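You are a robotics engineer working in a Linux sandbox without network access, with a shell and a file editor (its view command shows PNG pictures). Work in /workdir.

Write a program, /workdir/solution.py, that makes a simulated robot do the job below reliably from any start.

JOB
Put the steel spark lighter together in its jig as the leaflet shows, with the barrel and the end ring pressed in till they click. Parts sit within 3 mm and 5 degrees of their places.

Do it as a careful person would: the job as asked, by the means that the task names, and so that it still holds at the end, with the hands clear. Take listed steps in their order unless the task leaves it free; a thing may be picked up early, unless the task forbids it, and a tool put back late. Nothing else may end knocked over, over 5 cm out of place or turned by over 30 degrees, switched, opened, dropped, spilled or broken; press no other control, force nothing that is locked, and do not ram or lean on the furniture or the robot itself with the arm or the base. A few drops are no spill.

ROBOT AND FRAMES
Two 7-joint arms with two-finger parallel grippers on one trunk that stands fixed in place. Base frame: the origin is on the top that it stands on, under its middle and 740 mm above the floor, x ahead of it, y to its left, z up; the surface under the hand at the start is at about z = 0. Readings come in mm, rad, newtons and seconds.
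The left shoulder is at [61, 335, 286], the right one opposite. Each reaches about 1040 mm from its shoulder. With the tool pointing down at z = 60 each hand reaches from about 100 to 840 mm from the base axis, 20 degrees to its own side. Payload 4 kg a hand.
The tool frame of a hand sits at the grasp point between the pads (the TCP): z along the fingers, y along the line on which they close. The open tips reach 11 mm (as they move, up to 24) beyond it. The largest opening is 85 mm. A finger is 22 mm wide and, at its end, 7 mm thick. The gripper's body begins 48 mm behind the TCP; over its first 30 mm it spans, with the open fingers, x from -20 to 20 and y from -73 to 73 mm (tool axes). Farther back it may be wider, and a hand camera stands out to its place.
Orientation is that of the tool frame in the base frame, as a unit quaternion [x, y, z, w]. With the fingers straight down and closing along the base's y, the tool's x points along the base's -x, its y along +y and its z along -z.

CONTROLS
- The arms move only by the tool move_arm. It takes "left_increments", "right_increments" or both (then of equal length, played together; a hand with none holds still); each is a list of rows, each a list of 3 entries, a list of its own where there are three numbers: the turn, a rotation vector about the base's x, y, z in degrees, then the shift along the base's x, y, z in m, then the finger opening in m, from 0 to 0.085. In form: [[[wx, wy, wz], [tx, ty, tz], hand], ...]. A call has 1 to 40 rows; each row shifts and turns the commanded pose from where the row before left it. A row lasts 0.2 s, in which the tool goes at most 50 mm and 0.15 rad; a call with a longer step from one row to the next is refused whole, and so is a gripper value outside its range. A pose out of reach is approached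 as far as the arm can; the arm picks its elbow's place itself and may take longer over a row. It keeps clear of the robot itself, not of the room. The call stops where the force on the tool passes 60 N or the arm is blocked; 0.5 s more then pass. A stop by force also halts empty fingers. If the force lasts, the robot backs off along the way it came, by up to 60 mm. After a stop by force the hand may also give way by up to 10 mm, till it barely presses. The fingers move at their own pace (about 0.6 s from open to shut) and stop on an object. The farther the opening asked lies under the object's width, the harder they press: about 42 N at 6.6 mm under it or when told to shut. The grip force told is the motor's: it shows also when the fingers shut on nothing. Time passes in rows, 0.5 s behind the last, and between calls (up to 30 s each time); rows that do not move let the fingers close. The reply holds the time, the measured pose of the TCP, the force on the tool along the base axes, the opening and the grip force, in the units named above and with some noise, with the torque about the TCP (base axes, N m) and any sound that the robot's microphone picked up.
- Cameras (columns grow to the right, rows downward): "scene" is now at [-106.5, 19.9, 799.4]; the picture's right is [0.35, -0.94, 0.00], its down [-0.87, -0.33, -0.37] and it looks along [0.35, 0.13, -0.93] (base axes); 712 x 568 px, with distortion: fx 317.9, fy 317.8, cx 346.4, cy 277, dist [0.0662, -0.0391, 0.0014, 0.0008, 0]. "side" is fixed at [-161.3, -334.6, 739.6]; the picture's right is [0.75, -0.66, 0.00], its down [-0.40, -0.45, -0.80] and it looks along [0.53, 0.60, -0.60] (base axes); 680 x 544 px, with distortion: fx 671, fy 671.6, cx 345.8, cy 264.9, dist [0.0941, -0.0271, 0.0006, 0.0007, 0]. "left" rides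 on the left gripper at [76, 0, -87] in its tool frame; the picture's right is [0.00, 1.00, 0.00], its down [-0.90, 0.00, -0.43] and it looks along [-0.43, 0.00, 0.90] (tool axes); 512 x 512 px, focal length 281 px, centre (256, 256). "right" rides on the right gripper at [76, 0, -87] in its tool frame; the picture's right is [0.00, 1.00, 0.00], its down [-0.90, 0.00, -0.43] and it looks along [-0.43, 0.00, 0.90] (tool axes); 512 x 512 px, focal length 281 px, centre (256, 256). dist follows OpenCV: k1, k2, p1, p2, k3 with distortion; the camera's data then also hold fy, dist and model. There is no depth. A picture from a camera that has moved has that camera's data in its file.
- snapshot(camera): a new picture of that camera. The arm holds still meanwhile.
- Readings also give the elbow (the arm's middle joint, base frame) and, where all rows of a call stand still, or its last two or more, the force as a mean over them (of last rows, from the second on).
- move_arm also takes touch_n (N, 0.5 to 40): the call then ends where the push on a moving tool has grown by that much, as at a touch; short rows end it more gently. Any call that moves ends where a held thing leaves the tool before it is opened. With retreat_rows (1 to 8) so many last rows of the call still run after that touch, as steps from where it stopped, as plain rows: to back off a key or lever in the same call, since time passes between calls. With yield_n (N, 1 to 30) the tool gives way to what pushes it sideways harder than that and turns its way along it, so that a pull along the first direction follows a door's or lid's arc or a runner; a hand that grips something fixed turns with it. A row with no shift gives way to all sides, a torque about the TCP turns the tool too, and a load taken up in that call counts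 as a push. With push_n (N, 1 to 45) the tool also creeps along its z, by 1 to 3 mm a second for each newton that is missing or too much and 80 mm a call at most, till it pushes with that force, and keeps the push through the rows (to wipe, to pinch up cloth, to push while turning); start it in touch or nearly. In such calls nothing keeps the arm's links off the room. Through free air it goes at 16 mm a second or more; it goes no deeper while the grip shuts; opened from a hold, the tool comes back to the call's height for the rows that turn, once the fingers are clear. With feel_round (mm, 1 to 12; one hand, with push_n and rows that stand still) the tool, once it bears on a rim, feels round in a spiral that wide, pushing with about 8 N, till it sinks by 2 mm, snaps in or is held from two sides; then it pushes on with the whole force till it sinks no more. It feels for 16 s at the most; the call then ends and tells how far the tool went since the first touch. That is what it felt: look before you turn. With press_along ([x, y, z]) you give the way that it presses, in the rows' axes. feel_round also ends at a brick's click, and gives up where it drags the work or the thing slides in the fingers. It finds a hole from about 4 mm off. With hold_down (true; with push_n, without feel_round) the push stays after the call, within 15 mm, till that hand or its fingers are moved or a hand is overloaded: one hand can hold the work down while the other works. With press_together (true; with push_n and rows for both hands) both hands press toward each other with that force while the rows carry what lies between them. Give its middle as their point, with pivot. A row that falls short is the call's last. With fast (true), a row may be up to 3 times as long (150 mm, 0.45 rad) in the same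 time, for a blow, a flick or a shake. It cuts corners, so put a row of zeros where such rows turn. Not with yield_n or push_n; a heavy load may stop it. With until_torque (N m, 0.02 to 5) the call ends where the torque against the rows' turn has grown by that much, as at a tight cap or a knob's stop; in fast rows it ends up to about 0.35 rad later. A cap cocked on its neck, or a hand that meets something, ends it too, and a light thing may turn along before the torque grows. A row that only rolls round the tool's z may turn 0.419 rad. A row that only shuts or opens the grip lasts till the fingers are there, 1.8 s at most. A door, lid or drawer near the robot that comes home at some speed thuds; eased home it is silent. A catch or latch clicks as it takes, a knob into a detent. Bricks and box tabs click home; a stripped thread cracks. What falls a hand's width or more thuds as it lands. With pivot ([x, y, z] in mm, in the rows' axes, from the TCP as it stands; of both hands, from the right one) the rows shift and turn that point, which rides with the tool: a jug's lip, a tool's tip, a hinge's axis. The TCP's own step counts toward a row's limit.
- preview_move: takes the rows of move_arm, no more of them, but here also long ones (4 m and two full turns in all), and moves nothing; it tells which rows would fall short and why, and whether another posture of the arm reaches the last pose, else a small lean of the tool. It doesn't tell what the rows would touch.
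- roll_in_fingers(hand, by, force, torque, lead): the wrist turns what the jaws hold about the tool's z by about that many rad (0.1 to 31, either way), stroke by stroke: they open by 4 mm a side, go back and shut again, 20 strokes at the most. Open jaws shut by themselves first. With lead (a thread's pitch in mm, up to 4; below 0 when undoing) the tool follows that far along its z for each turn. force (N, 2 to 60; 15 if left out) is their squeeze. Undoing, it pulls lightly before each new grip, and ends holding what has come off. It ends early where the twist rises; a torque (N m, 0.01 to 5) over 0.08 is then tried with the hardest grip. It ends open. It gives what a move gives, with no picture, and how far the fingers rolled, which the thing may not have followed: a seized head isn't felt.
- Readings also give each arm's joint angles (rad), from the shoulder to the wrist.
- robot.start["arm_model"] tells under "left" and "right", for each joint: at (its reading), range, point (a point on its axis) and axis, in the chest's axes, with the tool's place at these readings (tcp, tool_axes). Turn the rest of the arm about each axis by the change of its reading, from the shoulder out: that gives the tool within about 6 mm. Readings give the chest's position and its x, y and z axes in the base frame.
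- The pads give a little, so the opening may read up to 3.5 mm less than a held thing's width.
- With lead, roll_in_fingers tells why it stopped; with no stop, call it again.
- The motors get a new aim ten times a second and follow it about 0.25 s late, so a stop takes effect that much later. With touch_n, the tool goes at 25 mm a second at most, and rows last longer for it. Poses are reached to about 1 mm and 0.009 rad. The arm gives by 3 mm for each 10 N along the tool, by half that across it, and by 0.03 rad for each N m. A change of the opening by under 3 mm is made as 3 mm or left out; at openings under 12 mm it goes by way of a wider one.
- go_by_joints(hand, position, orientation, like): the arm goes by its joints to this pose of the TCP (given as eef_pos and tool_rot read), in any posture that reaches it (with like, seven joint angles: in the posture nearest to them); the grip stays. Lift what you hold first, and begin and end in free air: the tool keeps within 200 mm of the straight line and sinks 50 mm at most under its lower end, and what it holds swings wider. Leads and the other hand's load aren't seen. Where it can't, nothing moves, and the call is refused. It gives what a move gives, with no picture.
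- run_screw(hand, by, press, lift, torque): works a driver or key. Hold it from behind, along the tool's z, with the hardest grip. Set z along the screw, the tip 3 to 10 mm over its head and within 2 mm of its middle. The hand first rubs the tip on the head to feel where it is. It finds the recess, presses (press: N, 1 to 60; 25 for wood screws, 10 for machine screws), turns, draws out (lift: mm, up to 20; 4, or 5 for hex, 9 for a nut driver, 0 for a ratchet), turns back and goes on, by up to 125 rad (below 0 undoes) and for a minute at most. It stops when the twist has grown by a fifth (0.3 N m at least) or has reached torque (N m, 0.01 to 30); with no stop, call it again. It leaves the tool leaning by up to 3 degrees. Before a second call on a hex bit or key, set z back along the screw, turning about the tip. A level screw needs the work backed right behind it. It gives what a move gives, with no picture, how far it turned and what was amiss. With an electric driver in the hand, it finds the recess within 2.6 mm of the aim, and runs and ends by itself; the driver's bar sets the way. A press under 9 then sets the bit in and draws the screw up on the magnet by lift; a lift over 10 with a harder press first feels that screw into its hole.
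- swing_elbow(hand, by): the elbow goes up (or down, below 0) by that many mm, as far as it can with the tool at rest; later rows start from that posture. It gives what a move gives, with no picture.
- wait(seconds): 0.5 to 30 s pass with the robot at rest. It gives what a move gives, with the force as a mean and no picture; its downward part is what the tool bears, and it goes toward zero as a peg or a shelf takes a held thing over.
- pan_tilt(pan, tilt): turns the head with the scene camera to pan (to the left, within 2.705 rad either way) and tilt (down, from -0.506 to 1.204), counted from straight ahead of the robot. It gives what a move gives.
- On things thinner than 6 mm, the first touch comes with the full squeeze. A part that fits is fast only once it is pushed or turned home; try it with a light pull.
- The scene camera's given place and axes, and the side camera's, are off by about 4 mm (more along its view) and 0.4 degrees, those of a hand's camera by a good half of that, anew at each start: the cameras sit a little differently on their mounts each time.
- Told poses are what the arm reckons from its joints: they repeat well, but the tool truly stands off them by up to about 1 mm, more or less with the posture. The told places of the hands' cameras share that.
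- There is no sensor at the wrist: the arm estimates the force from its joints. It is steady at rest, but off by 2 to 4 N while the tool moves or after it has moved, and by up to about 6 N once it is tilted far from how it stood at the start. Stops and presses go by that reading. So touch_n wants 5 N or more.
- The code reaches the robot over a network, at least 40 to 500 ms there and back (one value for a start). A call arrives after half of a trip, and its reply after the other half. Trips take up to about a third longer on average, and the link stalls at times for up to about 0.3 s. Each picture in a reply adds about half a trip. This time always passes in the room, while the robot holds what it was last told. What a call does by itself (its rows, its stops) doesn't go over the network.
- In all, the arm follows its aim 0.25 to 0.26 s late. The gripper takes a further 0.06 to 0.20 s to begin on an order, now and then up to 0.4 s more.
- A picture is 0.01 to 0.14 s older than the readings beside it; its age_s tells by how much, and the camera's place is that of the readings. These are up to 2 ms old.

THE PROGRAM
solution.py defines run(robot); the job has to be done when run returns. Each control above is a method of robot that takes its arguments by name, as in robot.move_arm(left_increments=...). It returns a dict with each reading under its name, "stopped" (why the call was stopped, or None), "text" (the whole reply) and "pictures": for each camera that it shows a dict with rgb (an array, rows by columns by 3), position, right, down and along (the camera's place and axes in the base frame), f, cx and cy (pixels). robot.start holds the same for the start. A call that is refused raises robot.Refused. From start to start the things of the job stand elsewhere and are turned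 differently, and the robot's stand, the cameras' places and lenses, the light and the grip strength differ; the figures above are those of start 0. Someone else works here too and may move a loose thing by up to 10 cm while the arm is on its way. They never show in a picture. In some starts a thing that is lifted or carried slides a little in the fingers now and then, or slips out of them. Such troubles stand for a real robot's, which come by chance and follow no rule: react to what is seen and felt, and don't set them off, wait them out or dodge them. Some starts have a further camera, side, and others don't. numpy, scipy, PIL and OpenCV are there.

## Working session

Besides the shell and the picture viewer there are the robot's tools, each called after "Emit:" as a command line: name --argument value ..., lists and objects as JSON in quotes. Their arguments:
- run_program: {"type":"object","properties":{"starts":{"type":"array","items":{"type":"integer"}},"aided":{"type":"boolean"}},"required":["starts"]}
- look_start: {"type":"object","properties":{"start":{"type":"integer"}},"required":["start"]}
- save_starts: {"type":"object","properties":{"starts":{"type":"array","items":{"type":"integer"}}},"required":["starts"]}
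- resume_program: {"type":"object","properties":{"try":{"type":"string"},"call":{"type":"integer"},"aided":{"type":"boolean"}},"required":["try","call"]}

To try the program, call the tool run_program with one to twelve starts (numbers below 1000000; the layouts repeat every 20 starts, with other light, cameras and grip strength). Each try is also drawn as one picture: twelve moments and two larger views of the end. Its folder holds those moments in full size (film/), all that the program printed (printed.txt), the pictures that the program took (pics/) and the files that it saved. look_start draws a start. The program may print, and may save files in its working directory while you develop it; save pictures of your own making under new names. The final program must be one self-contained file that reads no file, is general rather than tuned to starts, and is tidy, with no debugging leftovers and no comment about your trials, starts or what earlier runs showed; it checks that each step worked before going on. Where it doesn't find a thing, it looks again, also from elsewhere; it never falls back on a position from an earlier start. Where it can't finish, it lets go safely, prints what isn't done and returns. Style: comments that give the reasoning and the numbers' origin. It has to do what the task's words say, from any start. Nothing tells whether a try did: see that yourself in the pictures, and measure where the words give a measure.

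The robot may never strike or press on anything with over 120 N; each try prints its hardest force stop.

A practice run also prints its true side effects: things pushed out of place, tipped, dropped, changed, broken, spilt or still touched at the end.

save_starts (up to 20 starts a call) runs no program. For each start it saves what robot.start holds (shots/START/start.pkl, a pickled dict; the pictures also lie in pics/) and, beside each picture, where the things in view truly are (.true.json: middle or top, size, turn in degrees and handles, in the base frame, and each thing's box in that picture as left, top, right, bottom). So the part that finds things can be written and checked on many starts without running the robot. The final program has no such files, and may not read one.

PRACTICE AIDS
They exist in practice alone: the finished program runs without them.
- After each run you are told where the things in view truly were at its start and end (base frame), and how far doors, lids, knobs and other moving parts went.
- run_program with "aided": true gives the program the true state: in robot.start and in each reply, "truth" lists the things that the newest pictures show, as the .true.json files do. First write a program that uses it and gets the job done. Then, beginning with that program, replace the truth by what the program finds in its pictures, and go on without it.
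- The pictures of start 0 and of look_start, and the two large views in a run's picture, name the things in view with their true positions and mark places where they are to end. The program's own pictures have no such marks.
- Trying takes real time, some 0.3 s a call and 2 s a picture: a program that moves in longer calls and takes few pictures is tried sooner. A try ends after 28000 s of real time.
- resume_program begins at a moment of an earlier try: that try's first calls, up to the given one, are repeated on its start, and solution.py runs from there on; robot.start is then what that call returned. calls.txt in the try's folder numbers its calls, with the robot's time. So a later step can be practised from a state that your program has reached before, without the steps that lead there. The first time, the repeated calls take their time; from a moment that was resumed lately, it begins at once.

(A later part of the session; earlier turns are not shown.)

Emit:
run_program --starts '[130,132]' --aided true

```text
start 130: the program ran to its end; ended at 1425 s after 567 calls; force stops 0; side effects: none; picture: runs/025_start130/film.png
truly, at the start (base frame, mm): finger grip middle [330.0, 115.0, 23.0], turned -5.0 degrees; long electrode middle [418.0, 78.0, 54.0], turned -90.0 degrees; piezo crystal middle [302.0, -4.0, 20.0], turned -138.0 degrees; striker slug middle [495.0, -299.0, 7.0], turned -22.0 degrees; push plunger middle [502.0, -215.0, 13.0], turned -70.0 degrees; steel barrel middle [417.0, 18.0, 82.0], turned -90.0 degrees; end ring middle [226.0, -210.0, 12.0], turned 153.0 degrees; upright jig middle [365.0, -80.0, 57.0], turned -90.0 degrees; spark lighter leaflet middle [619.0, -96.0, 133.0], turned -90.0 degrees; spark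 lighter board middle [355.0, -80.0, 28.0], turned -90.0 degrees; large burner top middle [450.0, 75.0, 759.0], turned -90.0 degrees; large flame ring middle [430.0, 155.0, 760.0], turned -90.0 degrees; large burner cup middle [510.0, 165.0, 766.0], turned -90.0 degrees; stove knob middle [450.0, 2.0, 762.0], turned -90.0 degrees
truly, at the end (base frame, mm): finger grip middle [366.0, -80.0, 109.0], turned 91.0 degrees; long electrode middle [366.0, -80.0, 72.0], turned -115.0 degrees; piezo crystal middle [366.0, -79.0, 124.0], turned -110.0 degrees; striker slug middle [365.0, -79.0, 140.0], turned -147.0 degrees; push plunger middle [366.0, -80.0, 173.0], turned -19.0 degrees; steel barrel middle [366.0, -80.0, 96.0], turned -90.0 degrees; end ring middle [153.0, -155.0, 6.0], turned -102.0 degrees
 t475  bore crystal True 0.477
#213 t491 inspect slug right [ 495. -297.    7.] tilt 0 e[ 0.4  1.9 -0.3]/0
#223 t521  pick right cost 2.6 lean 0 pitch 0 gap 14.1
#239 t549  gate ('barrel', 142) True h 136.1 F [ 1.4 -0.4  0.1] looks 2
#245 t563  bore slug True 0.000
#250 t573 inspect plunger right [ 502. -213.   14.] tilt 74 e[-0.4  1.8  0.6]/76
#262 t607  pick left cost 6.5 lean 16 pitch 90 gap 10.6
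#277 t635  gate ('barrel', 142) True h 122.6 F [-2.1  0.   4.8] looks 2
#281 t641  sight plunger h 122.3 off [-0.01 -0.32] tilt 0.5 wing 1.7 sup [0.55 0.56 0.64 0.56] e[-0.9  0.1 -0.3]/0
#289 t660  sight plunger h 123.1 off [ 0.39 -0.27] tilt 0.5 wing 1.2 sup [0.64 0.53 0.6  0.61] e[-0.6 -0.2  1.5]/0
#297 t677  sight plunger h 121.2 off [ 0.52 -0.21] tilt 1.1 wing 1.4 sup [0.65 0.53 0.63 0.55] e[-0.4 -0.6  0.9]/2
#297 t677  press plunger []
#304 t694 inspect ring left [ 213. -192.    6.] tilt 0 e[ 59.6 -36.7   0. ]/0
Setback with the ring: the ring is no longer where it was.
#312 t714 survey 2 missing []
#322 t748 survey 2 missing []
#333 t781 survey 2 missing []
#343 t811 survey 2 missing []
#343 t811 inspect ring NOT FOUND
Setback with the ring: the ring wasn't found.
#349 t817 survey 2 missing []
#359 t850 survey 2 missing []
#369 t881 survey 2 missing []
#380 t913 survey 2 missing []
#380 t913 inspect ring NOT FOUND
Setback with the ring: the ring wasn't found.
#386 t918 survey 2 missing []
#396 t951 survey 2 missing []
#406 t982 survey 2 missing []
#416 t1012 survey 2 missing []
#416 t1012 inspect ring NOT FOUND
Setback with the ring: the ring wasn't found.
#422 t1018 survey 2 missing []
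#433 t1053 survey 2 missing []
#443 t1084 survey 2 missing []
#453 t1114 survey 2 missing []
#453 t1114 inspect ring NOT FOUND
Setback with the ring: the ring wasn't found.
#459 t1120 survey 2 missing []
#469 t1153 survey 2 missing []
#480 t1185 survey 2 missing []
#490 t1215 survey 2 missing []
#490 t1215 inspect ring NOT FOUND
Setback with the ring: the ring wasn't found.
#496 t1220 survey 2 missing []
#506 t1254 survey 2 missing []
#516 t1284 survey 2 missing []
#527 t1316 survey 2 missing []
#527 t1316 inspect ring NOT FOUND
Setback with the ring: the ring wasn't found.
#533 t1321 survey 2 missing []
#543 t1354 survey 2 missing []
#553 t1385 survey 2 missing []
#563 t1415 survey 2 missing []
#563 t1415 inspect ring NOT FOUND
Setback with the ring: the ring wasn't found.
Not done: the ring couldn't be put in its place. Not in the jig: ring.
END t=1425 calls=567 cpu=271

start 132: the program ran to its end; ended at 751 s after 366 calls; force stops 0; side effects: none; picture: runs/025_start132/film.png
truly, at the start (base frame, mm): finger grip middle [271.0, 182.0, 23.0], turned -104.0 degrees; long electrode middle [418.0, 128.0, 54.0], turned -90.0 degrees; piezo crystal middle [265.0, 105.0, 20.0], turned -57.0 degrees; striker slug middle [365.0, -191.0, 18.0], turned -135.0 degrees; push plunger middle [495.0, -231.0, 26.0], turned 160.0 degrees; steel barrel middle [417.0, 68.0, 82.0], turned -90.0 degrees; end ring middle [315.0, -320.0, 12.0], turned 124.0 degrees; spark lighter leaflet middle [622.0, -23.0, 133.0], turned -90.0 degrees; upright jig middle [365.0, -30.0, 57.0], turned -90.0 degrees; spark lighter board middle [355.0, -30.0, 28.0], turned -90.0 degrees
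truly, at the end (base frame, mm): finger grip middle [366.0, -29.0, 109.0], turned -90.0 degrees; long electrode middle [366.0, -29.0, 72.0], turned -95.0 degrees; piezo crystal middle [365.0, -30.0, 124.0], turned -72.0 degrees; striker slug middle [366.0, -30.0, 140.0], turned -130.0 degrees; push plunger middle [366.0, -29.0, 173.0], turned -142.0 degrees; steel barrel middle [366.0, -29.0, 96.0], turned -111.0 degrees; end ring middle [366.0, -29.0, 165.0], turned -123.0 degrees
74 t355  gate ('barrel', 142) True h 135.4 F [0.2 0.4 2.1] looks 1
#183 t367  gate ('barrel', 66) True h 63.9 F [0.4 0.2 1.3] looks 2
#193 t403  bore electrode True 0.114
#199 t418 inspect crystal right [264. 104.  20.] tilt 0 e[-0.8 -1.2  0.1]/0
#205 t432  pick right cost 0.2 lean 0 pitch 0 gap 14.0
#221 t456  gate ('barrel', 142) True h 135.9 F [ 0.7 -1.  -0.1] looks 3
#227 t469  bore crystal True 0.904
#233 t483 inspect slug left [ 366. -191.   18.] tilt 0 e[ 0.5 -0.   0.4]/0
#239 t495  pick left cost 0.0 lean 0 pitch 0 gap 14.0
#256 t528  gate ('barrel', 142) True h 137.6 F [ 1.4 -0.1  2.8] looks 2
#265 t552  bore slug True 0.000
#272 t567 inspect plunger right [ 494. -232.   26.] tilt 0 e[-1.4 -0.6 -0.1]/0
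#279 t584  pick right cost 0.4 lean 0 pitch 0 gap 10.8
#293 t610  gate ('barrel', 142) True h 121.5 F [-1.1 -2.7 11.3] looks 2
#297 t616  sight plunger h 121.4 off [ 0.08 -0.26] tilt 0.2 wing 0.2 sup [0.6  0.49 0.57 0.53] e[-1.2 -0.8  0.4]/0
#305 t630  sight plunger h 120.6 off [-0.27 -0.21] tilt 1.0 wing 0.3 sup [0.6  0.47 0.55 0.54] e[-0.8 -0.5 -0.3]/1
#305 t630  press plunger []
#311 t644 inspect ring right [ 315. -321.   13.] tilt 31 e[ 0.2 -0.7  0.7]/33
#318 t662  pick right cost 2.3 lean 41 pitch 10 gap 24.8
#333 t695  gate ('plunger', 168) True h 161.3 F [ 0.  -0.9 -1.9] looks 1
#338 t703  gate ('barrel', 142) True h 134.9 F [ 0.2 -1.8  1.2] looks 1
#342 t706  sight ring h 135.7 off [0.67 0.58] tilt 0.6 wing 0.1 sup [0.61 0.54 0.42 0.62 0.66] e[-1.2 -1.   0.6]/0
   #347 t=721 ['stopped in row 3 (right hand): the held thing left the tool; the commanded pose is now the measured one']
#350 t724  sight ring h 134.5 off [0.77 0.22] tilt 0.5 wing -0.2 sup [0.6  0.49 0.54 0.63 0.62] e[-2.  -1.8  0.5]/0
#350 t724  press ring ['heard: snap']
#352 t724  sight grip h 86.0 off [1.31 0.77] tilt 0.6 wing -0.1 sup [0.6  0.55 0.63 0.63 0.49] e[-1.8 -1.6 -0.1]/0
#352 t724  straighten looks 1 wing -0.1
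#354 t724  sight grip h 86.0 off [1.41 0.75] tilt 0.8 wing -0.1 sup [0.6  0.53 0.63 0.63 0.49] e[-1.7 -1.5 -0.1]/0
#356 t724  sight barrel h -72.1 off [-0.7  -0.33] tilt 0.1 wing -0.1 sup [0.6  0.5  0.63 0.62 0.56] e[-2.4 -1.6 -0.2]/0
#358 t724  sight plunger h 121.4 off [2.   0.75] tilt 1.0 wing -0.0 sup [0.6  0.49 0.55 0.63 0.63] e[-0.9 -0.6 -0.1]/1
#360 t724  sight ring h 134.5 off [0.89 0.29] tilt 0.7 wing -0.0 sup [0.6  0.49 0.55 0.62 0.63] e[-1.5 -1.3  0.5]/0
The lighter is put together, and the barrel and the ring have clicked.
END t=751 calls=366 cpu=99
```

```bash
cd /workdir; head -30 runs/025_start130/printed.txt | cut -c1-170; cat sc.py; cat src/35_find.py
```

```text
#44 t106 survey 2 missing []
#51 t126 inspect grip right [329. 117.  24.] tilt 0 e[-0.6  1.6  0.5]/0
#58 t143  pick right cost 0.4 lean 0 pitch 0 gap 23.9
#73 t173  gate ('jig', 92) True h 87.0 F [-0.8  0.6  0.7] looks 1
#77 t177  sight grip h 86.9 off [-0.16 -0.08] tilt 0.5 wing -0.2 sup [0.63 0.52] e[-0.3  1.1  0.9]/0
#83 t191 inspect barrel right [417.  20.  82.] tilt 0 e[-0.4  1.6  0.4]/0
#89 t205  pick right cost 0.0 lean 0 pitch 0 gap 18.2
   #94 t=219 ["left hand out of reach, approached as far as the arm can: row 10 (row 10: the arm would meet the robot's body;"]
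   #95 t=220 ['left hand out of reach, approached as far as the arm can: row 1']
   #97 t=247 ['left hand out of reach, approached as far as the arm can: row 1']
   #104 t=266 ['left hand out of reach, approached as far as the arm can: row 1']
   #106 t=273 ['left hand out of reach, approached as far as the arm can: row 1']
#119 t298  gate ('grip', 5) True h -70.6 F [-1.5 -0.9  3.1] looks 1
#123 t302  sight barrel h -70.6 off [-0.07  0.29] tilt 0.2 wing -0.3 sup [0.61 0.55 0.63] e[-1.1  1.4  0.6]/0
#131 t318  sight barrel h -71.6 off [0.22 0.33] tilt 0.2 wing 0.7 sup [0.61 0.55 0.65] e[-1.   1.4  0.6]/0
#131 t318  press barrel ['heard: snap']
   #134 t=329 ['left hand out of reach, approached as far as the arm can: row 1']
#144 t354 inspect electrode left [418.  78.  54.] tilt 1 e[-0.  -0.5  0.4]/1
#150 t368  pick left cost 0.6 lean 1 pitch 0 gap 14.1
#163 t393  gate ('barrel', 142) True h 135.5 F [ 0.3 -0.1 -0.2] looks 1
#170 t404  gate ('barrel', 66) True h 62.1 F [ 0.6  0.9 -0.4] looks 2
#176 t418  bore electrode True 0.070
#180 t424 inspect crystal left [302.  -4.  21.] tilt 0 e[ 0.4 -0.4  0.7]/0
#186 t438  pick left cost 1.1 lean 0 pitch 0 gap 14.1
#200 t462  gate ('barrel', 142) True h 135.3 F [-0.1  0.7  0.3] looks 2
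#206 t475  bore crystal True 0.477
#213 t491 inspect slug right [ 495. -297.    7.] tilt 0 e[ 0.4  1.9 -0.3]/0
#223 t521  pick right cost 2.6 lean 0 pitch 0 gap 14.1
#239 t549  gate ('barrel', 142) True h 136.1 F [ 1.4 -0.4  0.1] looks 2
#245 t563  bore slug True 0.000
"""sc.py RUN tagfilter [from to] : overlays of logged scenes"""
from dev.ut import *
import os
S=load_src(); R=Run(S,sys.argv[1]); lo,hi=(map(int,sys.argv[3:5]) if len(sys.argv)>3 else (0,9999))
ims=[]; size=int(os.environ.get('SZ',300)); plain=os.environ.get('PLAIN')
for e in R.L:
    if e[0]!='scene' or not e[1].startswith(tuple(sys.argv[2].split(','))) or not lo<=e[2]<=hi: continue
    W={b[0]:R.body(b) for b in e[4]}; held=[R.body(b) for b in e[5]]
    for v in e[3]:
        V=R.view(v)
        if e[1]=='sight' or e[1].startswith('inst'):
            B=[b for n,b in W.items() if n in S.STEPS and np.linalg.norm((b.foot-W['jig'].foot)[:2])<10]
            c=max([b.top for b in B+[W['jig']]],key=lambda p:p[2])
            if held and held[0].name=='barrel' and held[0].foot[2]<80: c=held[0].top-[0,0,20]
            B=B+held+[W['jig']]; half=float(os.environ.get('HALF',38))*V.scale(c); c=V.project(c)
        elif e[1]=='survey': B=[b for n,b in W.items() if n in S.STEPS or n in('jig','board','leaflet')]; c=(256,256); half=256
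        else:
            n=e[1].split()[-1] if e[1]!='pick' else held[0].name
            b=W.get(n) or held[0]; B=[b] if n in W else []; p=b.middle-([0,0,20] if e[1]=='pick' else 0); c=V.project(p); half=45*V.scale(p)
        ims.append(overlay(S,V,B or [W['jig']],'%s #%d'%(e[1],v['n'][0]),size,fixed=[W['board']] if e[1]!='survey' else [],centre=c,half=half,plain=plain,rot=True))
mont(ims,'a.png',int(os.environ.get('COLS',6)))


# --------------------------------------------------------------------------
# Finding things in pictures
# --------------------------------------------------------------------------

# Both ends of these look and fit alike.
REVERSIBLE = ("crystal", "slug")
# These stand in the rack, at these places on the board.
RACKED = {"barrel": (62.5, 98, 11), "electrode": (62.5, 158, 11)}
# Edge support plus colour fill: the right thing scores from 0.75 (in glare) to 1.7,
# but up to 1.35 even in a wrong attitude.
FOUND, LIKELY, SURE = 0.7, 1.1, 1.4


def square(size):
    return np.ones((size, size), np.uint8)


def spread(view, mask, z):
    """The mask's biggest patch, laid on the height z."""
    contours = cv2.findContours(mask, cv2.RETR_EXTERNAL, cv2.CHAIN_APPROX_SIMPLE)[0]
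    if not contours:
        return np.zeros((0, 2), np.float32)
    return view.on_level(max(contours, key=cv2.contourArea)[:, 0], z)[:, :2].astype(np.float32)


def find_board(views):
    """The board, from the outline of its blue top; None if too little of it shows."""
    masks = [cv2.morphologyEx(np.uint8(v.colours["blue"] > 0.5), cv2.MORPH_OPEN, square(3)) for v in views]
    points = np.vstack([spread(v, cv2.morphologyEx(m, cv2.MORPH_CLOSE, square(9)), 11) for v, m in zip(views, masks)])
    if len(points) < 4:
        return None
    (x, y), (a, b), degrees = cv2.minAreaRect(points)
    if abs(min(a, b) - 240) > 40 or abs(max(a, b) - 560) > 100:
        return None
    return SHAPES["board"].at(shift(x, y, 0) @ turn(Z, wrap(degrees + 90 * (a > b), 180)))


def find_leaflet(views, board):
    """The leaflet, from the long edge on which its pale sheet stands behind the board."""
    points = []
    for view in views:
        pixels = np.stack(np.meshgrid(*map(np.arange, view.rgb.shape[1::-1])), -1)
        x, y, _ = np.moveaxis(apply(inv(board.T), view.on_level(pixels, 0)), 2, 0)
        mask = np.uint8((view.colours["grey"] > 0.5) & (x > 115) & (np.abs(y) < 500))
        # Opening by 15 pixels (25 mm) takes off any part that leans on the sheet.
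        points.append(spread(view, cv2.morphologyEx(mask, cv2.MORPH_OPEN, square(15)), 0))
    points = np.vstack(points)
    if len(points) < 4:
        return None
    hull = cv2.approxPolyDP(cv2.convexHull(points), 9, True)[:, 0]
    edges = [(a, b) for a, b in zip(hull, np.roll(hull, -1, 0)) if abs(np.linalg.norm(b - a) - 420) < 40]
    if not edges:
        return None
    a, b = min(edges, key=lambda e: (e[0] + e[1]) @ board.T[:2, 0])
    return SHAPES["leaflet"].at(shift(*(a + b) / 2, 0) @ turn(Z, wrap(heading(b - a) + 90, 180)))


def ground(world, point, without=None):
    """The height of what a part at that place would rest on."""
    tops = [0.0]
    for body in (world[name] for name in ("board", "jig") if name in world and name != without):
        x, y, _ = apply(inv(body.T), point)
        tops += [body.foot[2] + s.high[2] for s in body.solids if s.distance(np.array([[x, y, s.high[2] - 0.1]]), 1) < 0]
    return max(tops)


def painted(body):
    """The coloured solids of a body, as a body."""
    return Body(body.name, [s for s in body.solids if s.colour], body.T)


def attitudes(name, upright):
    """The ways in which the part may stand, or else lie or lean, so close that its ends move by 8 mm."""
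    shape = SHAPES[name]
    step = min(30, np.degrees(8 / np.linalg.norm(shape.corners - painted(shape).middle, axis=1).max()))
    spins = np.arange(0, 180, step) if name == "grip" else [0]
    if upright:
        return [turn(Z, s) for s in spins]
    # Besides lying flat, parts lean on the board's edge or the leaflet by about 35 or 70 degrees.
    tilts = {"grip": (90,), "jig": (), "barrel": (90,), "electrode": (90,)}.get(name, (35, 70, 90, 110, 145))
    result = [turn(Z, h) @ turn(X, t) for t in tilts if t <= 90 or name not in REVERSIBLE for h in np.arange(0, 360, step)]
    if name == "grip":
        result += [turn(Z, h) @ turn(X, 30) @ turn(Z, s) for h in range(0, 360, 45) for s in range(0, 180, 20)]
    if name in ("grip", "ring"):
        result += [turn(Z, s) @ turn(X, 180) for s in spins]
    return result


def colour_map(view, name, others):
    """Where the picture has the part's colour, leaving out what the other things explain."""
    colour = painted(SHAPES[name]).solids[0].colour
    known = [b for b in others + view.screens if b.name not in ("table", "board", "wall")]
    if colour == "red":
        known = [b for b in known if b.name in ("grip", "plunger")]
    else:
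        # The rack and the holder have dark holes, and look yellow in strong light.
        known += [Body("board", b.solids[1:], b.T) for b in others if b.name == "board" and name not in RACKED]
    return view.colours[colour] * (1 - cv2.dilate(view.cover(known), square(3)))


def likeness(views, maps, body, others, sigma=0.8):
    """Edge support, plus how well the colour fills the body's outline and stops there."""
    scores, weights = [0], [1e-9]
    for view, colours in zip(views, maps):
        trace = Trace(view, body, others, max(2, 2 * sigma))
        inside = view.cover([painted(body)])
        if trace.count < 12 or not inside.any():
            continue
        around = cv2.dilate(inside, square(9)) - cv2.dilate(inside, square(3))
        fill = cv2.mean(colours, inside)[0] - cv2.mean(colours, around)[0]
        scores.append(trace.support(sigma) + fill)
        weights.append(trace.count)
    return float(np.average(scores, weights=weights))


def resting(body):
    """The prior of a part at rest: standing, it can only shift and spin."""
    if min(body.tilt, 180 - body.tilt) < 4:
        return looseness((4, 4, 0.7), (1, 1, 15) if body.name in RACKED else (0.3, 0.3, 15))
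    return looseness((4, 4, 2), 12)


def track(views, body, world, prior=None):
    """The body fitted afresh from where it was, with its score."""
    body, others = body.at(body.T), [b for b in world.values() if b.name != body.name]
    fit(views, [(body, resting(body) if prior is None else prior)], fixed=others)
    if prior is None and 4 < body.tilt < 176:
        # Depth is what the pictures tell least well, but the part has to rest on something.
        gap = min(b.distance(body.corners, 5).min() for b in others if b.name in ("table", "board", "jig"))
        body.T = shift(0, 0, -gap) @ body.T
        fit(views, [(body, looseness((2, 2, 0.3), 2))], fixed=others, width=3)
    return likeness(views, [colour_map(v, body.name, others) for v in views], body, others), body


def patches(view, colours, shape, world, near):
    """The middle pixels of the colour's patches that lie on the table and could be the shape."""
    size = np.prod(np.sort(shape.high - shape.low)[1:])
    # Opening takes off the grey line, up to 4 pixels wide, where blue and wood meet.
    width = 5 if shape.solids[0].colour in ("grey", "black") else 3
    mask = cv2.morphologyEx(np.uint8(colours > 0.5), cv2.MORPH_CLOSE, square(width))
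    _, _, stats, centres = cv2.connectedComponentsWithStats(cv2.morphologyEx(mask, cv2.MORPH_OPEN, square(width)))
    for area, pixel in zip(stats[1:, cv2.CC_STAT_AREA], centres[1:]):
        place = view.on_level(pixel, 20)
        on_table = place[0] > 60 and abs(place[1] - world["board"].foot[1]) < 520
        on_ray = near is None or np.linalg.norm(np.cross(near - view.eye, view.ray(pixel))) < 45
        if on_table and on_ray and 0.1 < area / view.scale(place) ** 2 / size < 3:
            yield pixel


def laid(shape, T, view, pixel, world):
    """The shape in that attitude on the pixel's line of sight, as far along it as the ground allows."""
    anchor, corners = painted(shape.at(T)).middle, shape.at(T).corners
    lowest = corners[corners[:, 2] < corners[:, 2].min() + 0.3].mean(0)
    for level in {ground(world, view.on_level(pixel, z + anchor[2] - lowest[2]) + lowest - anchor, shape.name) for z in (0, 11)}:
        body = shape.at(shift(view.on_level(pixel, level + anchor[2] - lowest[2]) - anchor) @ T)
        if world["leaflet"].distance(body.corners, 0).min() > -6:
            yield body


def search(views, name, world, near=None):
    """The best (score, body) for the part, on any patch of its colour (within 45 mm of `near`)."""
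    shape, others = SHAPES[name], [b for b in world.values() if b.name != name]
    maps = [colour_map(v, name, others) for v in views]
    spots = [(v, pixel) for v, colours in zip(views, maps) for pixel in patches(v, colours, painted(shape), world, near)]
    best = (0, None)
    for upright in (True, False):
        guesses = [(likeness(views, maps, body, others, 2), i, body) for i, spot in enumerate(spots)
                   for T in attitudes(name, upright) for body in laid(shape, T, *spot, world)]
        guesses.sort(key=lambda g: -g[0])
        for _, _, body in guesses[:3 if upright else 6]:
            score, body = track(views, body, world)
            # A leaning pose has more freedom to fit, so it has to be clearly better.
            if score > best[0] + (0.1 if best[1] and not upright and best[1].tilt < 4 else 0):
                best = (score, body)
        if best[0] > (LIKELY if near is None else SURE):
            break
        spots = [spots[i] for i in list(dict.fromkeys(g[1] for g in guesses))[:3]]
    return best
```

```bash
cd /workdir; cat src/30_fit.py; cat src/50_grasp.py
```

```text
# --------------------------------------------------------------------------
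# Pictures, and fitting bodies to their edges
# --------------------------------------------------------------------------

def ramp(values, zero, one):
    return np.clip((values - zero) / (one - zero), 0, 1)


def colour_classes(rgb, tint):
    """How blue, red, yellow, grey and black each pixel is, from 0 to 1, and the board's tint.

    Ratios of the channels don't change in shade. With the board's blue set to a
    warmth of -0.48, wood reads +0.5 and steel, black and white about 0; red has
    a greenness under -0.2, yellow over 0.12, and all else about 0. `tint` is the
    board's warmth and greenness in an earlier picture of this camera. Without
    it, the board has to show: it is then known as the coldest thing in sight.
    """
    r, g, b = np.moveaxis(np.log(cv2.GaussianBlur(rgb, (0, 0), 0.8) + 6), 2, 0)
    warmth, green, lit = r - b, g - (r + b) / 2, g > min(np.log(60), np.median(g) - 0.2)
    board = lit & (warmth < 0.2 + (tint[0] if tint else np.percentile(warmth[lit], 1)))
    if board.sum() > 1000 or not tint:
        tint = np.median(warmth[board]), np.median(green[board])
    warmth, green = warmth - tint[0] - 0.48, green - tint[1] + 0.02
    red, yellow = ramp(green, -0.12, -0.24), ramp(green, 0.08, 0.16)
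    plain = 1 - np.maximum(red, yellow)
    grey = ramp(np.abs(warmth + 0.02), 0.33, 0.23) * plain
    # Black takes on the tint of what lies round it, but has under half its
    # brightness; where it shines it is grey.
    brightness = cv2.GaussianBlur(rgb.max(2), (0, 0), 0.8)
    relative = brightness / (cv2.medianBlur(np.uint8(brightness), 71) + 1.0)
    return {"blue": ramp(warmth, -0.28, -0.38) * plain, "red": red, "yellow": yellow, "grey": grey,
            "black": np.maximum(ramp(relative, 0.58, 0.45) * plain, grey)}, tint


class View:
    """A picture with its camera's pose. `screens` are the bodies that may hide things."""

    def __init__(self, picture, mount=None, screens=(), tint=None):
        self.f, self.centre = picture["f"], np.array([picture["cx"], picture["cy"]]) - 0.5
        self.rgb = picture["rgb"].astype(np.float32)
        if "dist" in picture:
            lens = np.array([[self.f, 0, self.centre[0]], [0, self.f, self.centre[1]], [0, 0, 1]])
            self.rgb = cv2.undistort(self.rgb, lens, np.array(picture["dist"], float))
        axes = np.column_stack([picture[k] for k in ("right", "down", "along")])
        self.told = frame(Rotation.from_matrix(axes).as_matrix(), picture["position"])
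        self.T = self.told if mount is None else self.told @ mount
        self.screens = list(screens)
        self.colours, self.tint = colour_classes(self.rgb, tint)
        # Light smoothing takes out the grain; slopes are taken relative to the
        # brightness, so that an edge counts alike in light and in shade.
        smooth = cv2.GaussianBlur(self.rgb, (0, 0), 0.6)
        self.slopes = [cv2.Scharr(smooth, -1, dx, 1 - dx) / 32 for dx in (1, 0)]
        self.level = cv2.GaussianBlur(self.rgb.mean(2), (0, 0), 2.5) + 25

    @property
    def eye(self):
        return self.T[:3, 3]

    def project(self, points):
        local = apply(inv(self.T), points)
        return self.centre + self.f * local[..., :2] / np.maximum(local[..., 2:], 1)

    def ray(self, pixels):
        flat = (np.asarray(pixels, float) - self.centre) / self.f
        return unit(np.concatenate([flat, np.ones_like(flat[..., :1])], -1) @ self.T[:3, :3].T)

    def on_level(self, pixels, z):
        """Where the pixels' rays meet the height z."""
        ray = self.ray(pixels)
        return self.eye + ray * (z - self.eye[2]) / np.minimum(ray[..., 2:], -0.05)

    def scale(self, point):
        """Pixels to a millimetre at that point."""
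        return self.f / max(apply(inv(self.T), point)[2], 1)

    def cover(self, bodies):
        """A mask of the pixels that the bodies cover, each solid taken as convex."""
        mask = np.zeros(self.rgb.shape[:2], np.uint8)
        for body in bodies:
            for solid in body.solids:
                points = apply(body.T, solid.corners)
                points = points[(points - self.eye) @ self.T[:3, 2] > 20]
                if len(points) > 2:
                    cv2.fillConvexPoly(mask, cv2.convexHull(np.int32(self.project(points) * 8)), 1, shift=3)
        return mask

    def sees(self, points, bodies):
        """Which points lie in the picture with none of the bodies in front of them."""
        pixels = self.project(points)
        seen = np.all((pixels > 4) & (pixels < np.array(self.rgb.shape[1::-1]) - 5), 1)
        # Steps of 1 mm near the point catch the thinnest wall, the barrel's 1.5 mm.
        steps = np.r_[0.7:30:1.0, 30:170:2.5]
        towards = unit(self.eye - points)
        for body in bodies:
            size = np.linalg.norm(body.high - body.low) / 2
            live = seen & (np.linalg.norm(np.cross(body.middle - points, towards), axis=1) < size)
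            if live.any():
                trail = points[live, None] + steps[:, None] * towards[live, None]
                blocked = body.distance(trail.reshape(-1, 3), 0) < -0.12
                seen[live] = ~blocked.reshape(-1, len(steps)).any(1)
        return seen


def sample(image, pixels):
    pixels = pixels.astype(np.float32)
    return cv2.remap(image, pixels[..., 0], pixels[..., 1], cv2.INTER_CUBIC, borderMode=cv2.BORDER_REPLICATE)


class Trace:
    """A body's visible edge points in one view, with the picture's edges across each of them."""

    def __init__(self, view, body, others, width):
        self.view, self.body = view, body
        # A point every 2 pixels or so; big bodies get a few hundred in all.
        step = max(2 / view.scale(body.middle), np.linalg.norm(body.high - body.low) / 120)
        eye = apply(inv(body.T), view.eye)
        curves = [c for s in body.solids for c in s.edges(eye, step)]
        points = apply(body.T, np.vstack([c[0] for c in curves]))
        tangents = np.vstack([c[1] for c in curves]) @ body.T[:3, :3].T
        seen = view.sees(points, [body] + others + view.screens)
        self.points, tangents = points[seen], tangents[seen]
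        self.count = len(self.points)
        if not self.count:
            return
        self.pixels = view.project(self.points)
        along = unit(view.project(self.points + 0.1 * tangents) - self.pixels)
        self.normals = np.c_[-along[:, 1], along[:, 0]]
        # How far each pixel moves across its edge for a millimetre along x, y, z.
        self.gain = np.stack([((view.project(self.points + 0.1 * e) - self.pixels) * self.normals).sum(1) * 10
                              for e in np.eye(3)], 1)
        offsets = np.arange(-width - 1, width + 1.1, 0.5)
        grid = self.pixels[:, None] + offsets[:, None] * self.normals[:, None]
        gx, gy = (sample(g, grid) for g in view.slopes)
        across = ((gx * self.normals[:, :1, None] + gy * self.normals[:, 1:, None]) ** 2).sum(2)
        height = np.sqrt(across)
        a, b, c = height[:, :-2], height[:, 1:-1], height[:, 2:]
        self.offsets = offsets[1:-1] + 0.25 * (a - c) / np.minimum(a - 2 * b + c, -1e-6)
        # Grain gives a relative slope of about 0.02 a pixel; 0.07 counts as half an edge.
        # An edge that runs across the model's counts for nothing.
        relative = b / sample(view.level, grid[:, 1:-1])
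        aligned = (across / ((gx ** 2 + gy ** 2).sum(2) + 1e-6))[:, 1:-1]
        self.strength = ((b > a) & (b >= c)) * relative ** 2 / (relative ** 2 + 0.07 ** 2) * aligned ** 3
        best = np.argsort(-self.strength, 1)[:, :int(3 + width / 2)]
        self.strength = np.take_along_axis(self.strength, best, 1)
        self.offsets = np.take_along_axis(self.offsets, best, 1).clip(-99, 99)

    def match(self, moved, sigma):
        """Weights of the picture's edges, for points that have moved by `moved` pixels."""
        return self.strength * np.exp(-0.5 * ((self.offsets - moved[..., None]) / sigma) ** 2)

    def support(self, sigma=0.8):
        """The share of the points that lie on an edge of the picture."""
        return float(self.match(np.zeros(self.count), sigma).max(1).mean()) if self.count else 0.0

    def rows(self, pivot):
        """Pixel motion for a shift (mm) and a turn (rad) about the pivot."""
        return np.c_[self.gain, np.cross(self.points - pivot, self.gain)]


def looseness(mm, degrees, axes=None):
    """The weight matrix of a prior, from its spreads along and about three axes."""
    weights = np.diag(1 / np.r_[np.broadcast_to(mm, 3), np.radians(np.broadcast_to(degrees, 3))] ** 2)
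    both = np.kron(np.eye(2), np.eye(3) if axes is None else axes[:3, :3])
    return both @ weights @ both.T


def nudge(step, pivot):
    return shift(step[:3]) @ about(pivot, frame(Rotation.from_rotvec(step[3:]).as_matrix()))


def fit(views, free, cameras=(), fixed=(), width=5):
    """Move bodies, and cameras, till the bodies' edges lie on those of the pictures.

    free:    (body, prior) pairs; the prior ties the body to the pose it came with.
    cameras: (views, prior) pairs; the views share one error of the camera's
             mount, and the prior is in the camera's axes.
    Edges are sought within `width` pixels. Returns each free body's support.
    """
    bodies = [body for body, _ in free]
    priors = [prior for _, prior in list(free) + list(cameras)]
    prior = np.zeros((6 * len(priors),) * 2)
    for i, block in enumerate(priors):
        prior[6 * i:6 * i + 6, 6 * i:6 * i + 6] = block
    total = np.zeros(len(prior))
    for reach in (width, max(width / 2, 2.5), 2, None):
        traces = [Trace(v, b, [o for o in bodies + list(fixed) if o is not b], reach or 2)
                  for v in views for b in bodies]
        traces = [t for t in traces if t.count]
        if reach is None or not traces:
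            break
        jacobians = []
        for t in traces:
            J = np.zeros((t.count, len(total)))
            i = bodies.index(t.body)
            J[:, 6 * i:6 * i + 6] = t.rows(t.body.middle)
            for i, (group, _) in enumerate(cameras, len(bodies)):
                if t.view in group:
                    J[:, 6 * i:6 * i + 6] = -t.rows(t.view.eye) @ np.kron(np.eye(2), t.view.T[:3, :3])
            jacobians.append(J)
        step = np.zeros(len(total))
        # Edges are matched softly, first from afar and then ever more closely.
        for sigma in np.geomspace(reach / 2, max(reach / 6, 0.5), 10):
            lhs, rhs = prior.copy(), -prior @ total
            for t, J in zip(traces, jacobians):
                weights = t.match(J @ step, sigma)
                mass = weights.sum(1) + 1e-9
                # Neighbouring points err alike, so each counts for a third.
                trust = mass / (mass + 0.25) / (3 * sigma ** 2)
                lhs += J.T @ (J * trust[:, None])
                rhs += J.T @ (trust * (weights * t.offsets).sum(1) / mass)
            step = np.linalg.solve(lhs, rhs)
        total += step
        for i, body in enumerate(bodies):
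            body.T = nudge(step[6 * i:6 * i + 6], body.middle) @ body.T
        for i, (group, _) in enumerate(cameras, len(bodies)):
            for view in group:
                view.T = view.T @ nudge(step[6 * i:6 * i + 6], np.zeros(3))
    return [sum(t.support() * t.count for t in traces if t.body is b)
            / max(sum(t.count for t in traces if t.body is b), 1) for b in bodies]


# --------------------------------------------------------------------------
# Choosing viewpoints, grasps and places to put a part
# --------------------------------------------------------------------------

# Where the pads may bear: the ends of the line of contact (across, up), the width
# there, how much of the line they should cover, and the ways in which they may close.
Handle = collections.namedtuple("Handle", "start end width cover spins")
ROUND = range(0, 360, 15)
HANDLES = {
    # The grip is taken by its hub, between the wings, or else by the wing tips.
    "grip": [Handle((0, 23.7), (0, 0), 24, 11.5, (0, 180, 15, 195, -15, 165)), Handle((-5, 15), (5, 15), 64, 8, (90, 270, 80, 100, 260, 280))],
    "barrel": [Handle((0, 142), (0, 80), 19, 16.5, ROUND)],
    "electrode": [Handle((0, 86), (0, 76), 14, 5.5, ROUND)],
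    "crystal": [Handle((0, 18), (0, 0), 14, 8.5, ROUND)],
    "slug": [Handle((0, 14), (0, 0), 14, 6.5, ROUND)],
    "plunger": [Handle((0, 50), (0, 15), 11, 12.5, ROUND)],
    "ring": [Handle((0, 12), (0, 0), 25, 8.5, ROUND)],
}
# The tool's angles to the part's axis that are tried.
PITCHES = [sign * p for p in (10, 20, 35, 45, 55, 65, 80, 90, 100, 110, 135) for sign in (1, -1)] + [0]
# Farther from upright than this, the hand's body comes too near the table; over the jig it may lie level.
MOST_LEAN, LEVEL = 56, 95
# The fingers come down this much wider than the part; the narrower way is for tight spots.
SLACKS = (16, 9)
# A part waits this far above its hole, or the fingertips above a part, while pictures are taken.
HOVER = 20

Grasp = collections.namedtuple("Grasp", "cost arm T load width opening")


def in_sight(eye, point, bodies, spare):
    """Whether the line of sight passes all the bodies with that much to spare."""
    line = spaced(point + unit(eye - point) * 2 * spare, eye, 3)
    return all(b.distance(line, spare).min() >= spare for b in bodies)


def easiest(arm, poses, gap, obstacles):
    """Of these poses, the free one that takes the least effort and the least turning."""
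    for _, T in cheapest((arm.effort(T) + np.linalg.norm(turn_vector(arm.T, T)), T) for T in poses):
        if arm.room([T], gap, obstacles) >= 0:
            return T
    raise Setback(f"the {arm.side} hand can't get over the jig")


def close_views(arms, body):
    """An arm and two poses, 90 mm apart for depth, from which it sees the part from near by."""
    aim = body.middle if body.tilt > 10 else body.top - min(20, body.high[2] / 2) * Z
    options = []
    for arm, azimuth, distance, pitch in itertools.product(arms, range(0, 360, 20), (190, 240, 300), (0, 20, -20)):
        poses = [stance(aim, distance, azimuth, 62 - pitch / 2, pitch, aside) for aside in (-45, 45)]
        options.append((arm.effort(*poses) + distance / 80 + abs(pitch) / 40, arm, poses))
    for _, arm, poses in cheapest(options):
        screens = [b for b in arm.world.values() if b.name not in (body.name, "table", "board")]
        if (all(in_sight(apply(T, LENS), aim, screens, 6) for T in poses)
                and arm.room(poses, 85, arm.obstacles(other_at=arm.other.home)) >= ROUTE_ROOM - 1):
            return arm, poses
    raise Setback(f"no hand can get a close look at the {body.name}")


def side_views(watcher, aim, worker_poses):
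    """Poses, the best first, from which the idle hand sees the other one's work from the side."""
    worker = watcher.other
    hands = [hand_shape(worker.gap).at(T) for T in worker_poses]
    obstacles = watcher.obstacles() + hands
    screens = hands + [b for b in watcher.world.values() if np.linalg.norm((b.middle - aim)[:2]) > 15]
    # Seen along the line on which the pads close, a finger hides a short part;
    # but only from there does it show how a long one has swung between them.
    long = worker.load and worker.load.high[2] > 50
    options = []
    for azimuth, distance, (elevation, pitch) in itertools.product(
            range(0, 360, 15), (210, 250, 290), ((15, 45), (20, 35), (25, 25), (35, 15))):
        T = stance(aim, distance, azimuth, elevation, pitch)
        along = abs(unit(apply(T, LENS) - aim) @ worker_poses[0][:3, 1])
        options.append((watcher.effort(T) + distance / 80 + elevation / 30 + (4 * max(0, 0.8 - along) ** 2 if long else along ** 2), T))
    for _, T in cheapest(options):
        if in_sight(apply(T, LENS), aim, screens, 2) and watcher.room([T], 85, obstacles) >= ROUTE_ROOM - 1:
            yield T


@functools.lru_cache(None)
def placements(handle, pitch):
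    """(cost, part's pose in the tool frame) for the ways to lay the handle between the pads."""
    start, end = (np.array([x, 0, z]) for x, z in (handle.start, handle.end))
    tip, result = fingertip(handle.width), []
    for x in np.arange(-15, 16, 3):
        most = 3
        for depth in np.arange(-7.5, 21):
            held = shift(x, 0, tip - depth) @ inv(DOWN @ turn(Y, pitch)) @ shift(-start)
            line = apply(held, spaced(start, end, 0.5))
            # The last few millimetres of a pad, at its end or its sides, hold less and less.
            hold = ramp(tip - line[:, 2], 0, 4) * ramp(np.abs(line[:, 0]), 11, 8.5)
            contact = min(hold.sum() / 2, handle.cover)
            # Going deeper is worth it only while the pads get more of the part.
            if contact > most + 0.2:
                most = contact
                result.append((3 * (1 - contact / handle.cover) + abs(hold @ line[:, 0] / hold.sum()) / 10, held))
    return cheapest(result)


def free_spots(world, name):
    """The five places on the board that suit best for setting the part down."""
    board, size = world["board"], np.linalg.norm(SHAPES[name].high - SHAPES[name].low) / 2
    spots = apply(board.T, list(itertools.product((-70, -35, 0, 35), range(-200, 201, 50), [11])))
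    things = [b for b in world.values() if b.name not in (name, "table", "board")] + [Body("board", board.solids[1:], board.T)]
    room = np.min([b.distance(spots + 5 * Z, size + 45) for b in things], 0)
    # Both arms work at ease round (330, 0).
    order = np.argsort(np.linalg.norm((spots - (330, 0, 0)) * (1, 0.4, 0), axis=1) / 8 - room)
    return [spots[i] for i in order[:5] if room[i] > size + 5]


def ways_to_rest(name):
    """Whether the part is laid down or stood up, the better way first. The long ones would topple."""
    return [True] if name in RACKED else [False, True]


def rests(load, spots, lying):
    """Poses of the held part on those spots: standing, or lying with the pads at its sides."""
    pads = unit(load.T[1, :3] * (1, 1, 0))
    for spot, tilt, spin in itertools.product(spots, (90, -90) if lying else (0,), range(0, 360, 30)):
        body = load.at(turn(Z, spin) @ turn(pads, tilt))
        yield shift(spot - (*body.middle[:2], body.corners[:, 2].min())) @ body.T


def put_poses(arm, load, seats, lift):
    """(cost, tool pose) for the seats that the arm reaches, also from `lift` mm above, the best first."""
    poses = [seat @ inv(load.T) for seat in seats]
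    return cheapest((arm.effort(T, shift(0, 0, lift) @ T) + angle(T[:3, 2], -Z) / 45, T)
                    for T in poses if angle(T[:3, 2], -Z) < (LEVEL if T[2, 3] > 90 else MOST_LEAN))


def free_puts(arm, load, width, seats, lift):
    """Those of them at which the arm is clear of all else; the fingertips' last 5 mm are checked apart."""
    obstacles = arm.obstacles(load.name, arm.other.home)
    for cost, T in put_poses(arm, load, seats, lift):
        if arm.room([shift(0, 0, z) @ T for z in (5, lift)], min(width + SLACKS[0], 85), obstacles) >= 0:
            yield cost, T


def hover_height(body, T, opening):
    """How far above T the fingertips are well over the part."""
    return HOVER + max(0, body.corners[:, 2].max() - apply(T, finger_points(opening))[:, 2].min())


def choose_grasp(arms, body, handles, seats, lift, tried=()):
    """The cheapest grasp with which an arm can both take the part and put it on one of `seats(load)`.

    The first of the arms is preferred, and so is a grasp unlike those `tried`
    before. None if there is no such grasp.
    """
    poses = [body.T]
    if body.name in REVERSIBLE:
        poses.append(body.T @ about((0, 0, body.high[2] / 2), turn(X, 180)))
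    options = []
    for P, handle, pitch in itertools.product(poses, handles, PITCHES):
        # A round part's x is counted from its steepest way up, so that the pads can close level.
        zero = heading(P[2, :3]) if handle.spins is ROUND and body.tilt > 4 else 0
        for spin in handle.spins:
            T = P @ turn(Z, zero + spin) @ inv(placements(handle, pitch)[0][1])
            lean, skew = angle(T[:3, 2], -Z), abs(angle(T[:3, 1], Z) - 90)
            if lean < MOST_LEAN and skew < 22:
                cost = (lean + abs(pitch) + 2 * skew) / 30 + handles.index(handle) + abs(np.sin(np.radians(2 * spin))) * (
                    handle.spins is not ROUND)
                for i, arm in enumerate(arms):
                    repeats = sum(g.arm is arm and np.linalg.norm(turn_vector(g.T, T)) < 0.6 for g in tried)
                    total = cost + arm.effort(T, shift(0, 0, 40) @ T) + 0.3 * i + 0.4 * repeats
                    options.append((total, arm, P @ turn(Z, zero + spin), handle, pitch))
    best, puts = Grasp(np.inf, *[None] * 5), {}
    for cost, arm, P, handle, pitch in cheapest(options):
        if cost >= best.cost:
            break
        obstacles = arm.obstacles(body.name, arm.other.home)
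        spun = inv(P) @ body.T if handle.spins is not ROUND else np.eye(4)
        key = (arm.side, handle, pitch, round(heading(spun[:3, 0])))
        if key not in puts:
            puts[key] = deliverable(arm, body, handle, pitch, spun, seats, lift)
        if not puts[key]:
            continue
        for slack in SLACKS:
            opening = min(handle.width + slack, 85)
            tools = [P @ inv(held) for _, held in puts[key]]
            spare = np.minimum(*(clearances(tools, finger_points(gap), obstacles, 3) for gap in (handle.width, opening)))
            totals = [cost + extra + (3 - s) / 5 + (SLACKS[0] - slack) / 15 if s >= 0 else np.inf
                      for (extra, _), s in zip(puts[key], spare)]
            i = int(np.argmin(totals))
            if totals[i] < best.cost:
                way = [shift(0, 0, z) @ tools[i] for z in np.linspace(0, hover_height(body, tools[i], opening), 5)]
                if arm.room(way, opening, obstacles + [body]) >= 0:
                    best = Grasp(totals[i], arm, tools[i], body.at(puts[key][i][1] @ spun), handle.width, opening)
    return best if best.arm else None


def deliverable(arm, body, handle, pitch, spun, seats, lift):
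    """Those placements, with their cost, that let the arm bring the part to one of the seats."""
    options = placements(handle, pitch)
    load = body.at(options[0][1] @ spun)
    reachable = put_poses(arm, load, seats(load), lift)
    if not reachable:
        return []
    # How near the fingertips come to the seat is the same from all sides.
    seat = reachable[0][1] @ options[0][1]
    near = [b for b in arm.world.values() if b.name in ("table", "board", "jig", *HANDLES) and b.name != body.name
            and (b.name in MARGINS or np.linalg.norm((b.foot - seat[:3, 3])[:2]) < 10)]
    spare = clearances([seat @ inv(held) for _, held in options], finger_points(handle.width), near, 1)
    options = [o for o, s in zip(options, spare) if s >= 0.2]
    if not options:
        return []
    load = body.at(options[0][1] @ spun)
    for cost, _ in free_puts(arm, load, handle.width, seats(load), lift):
        return [(extra + cost, held) for extra, held in options]
    return []
```

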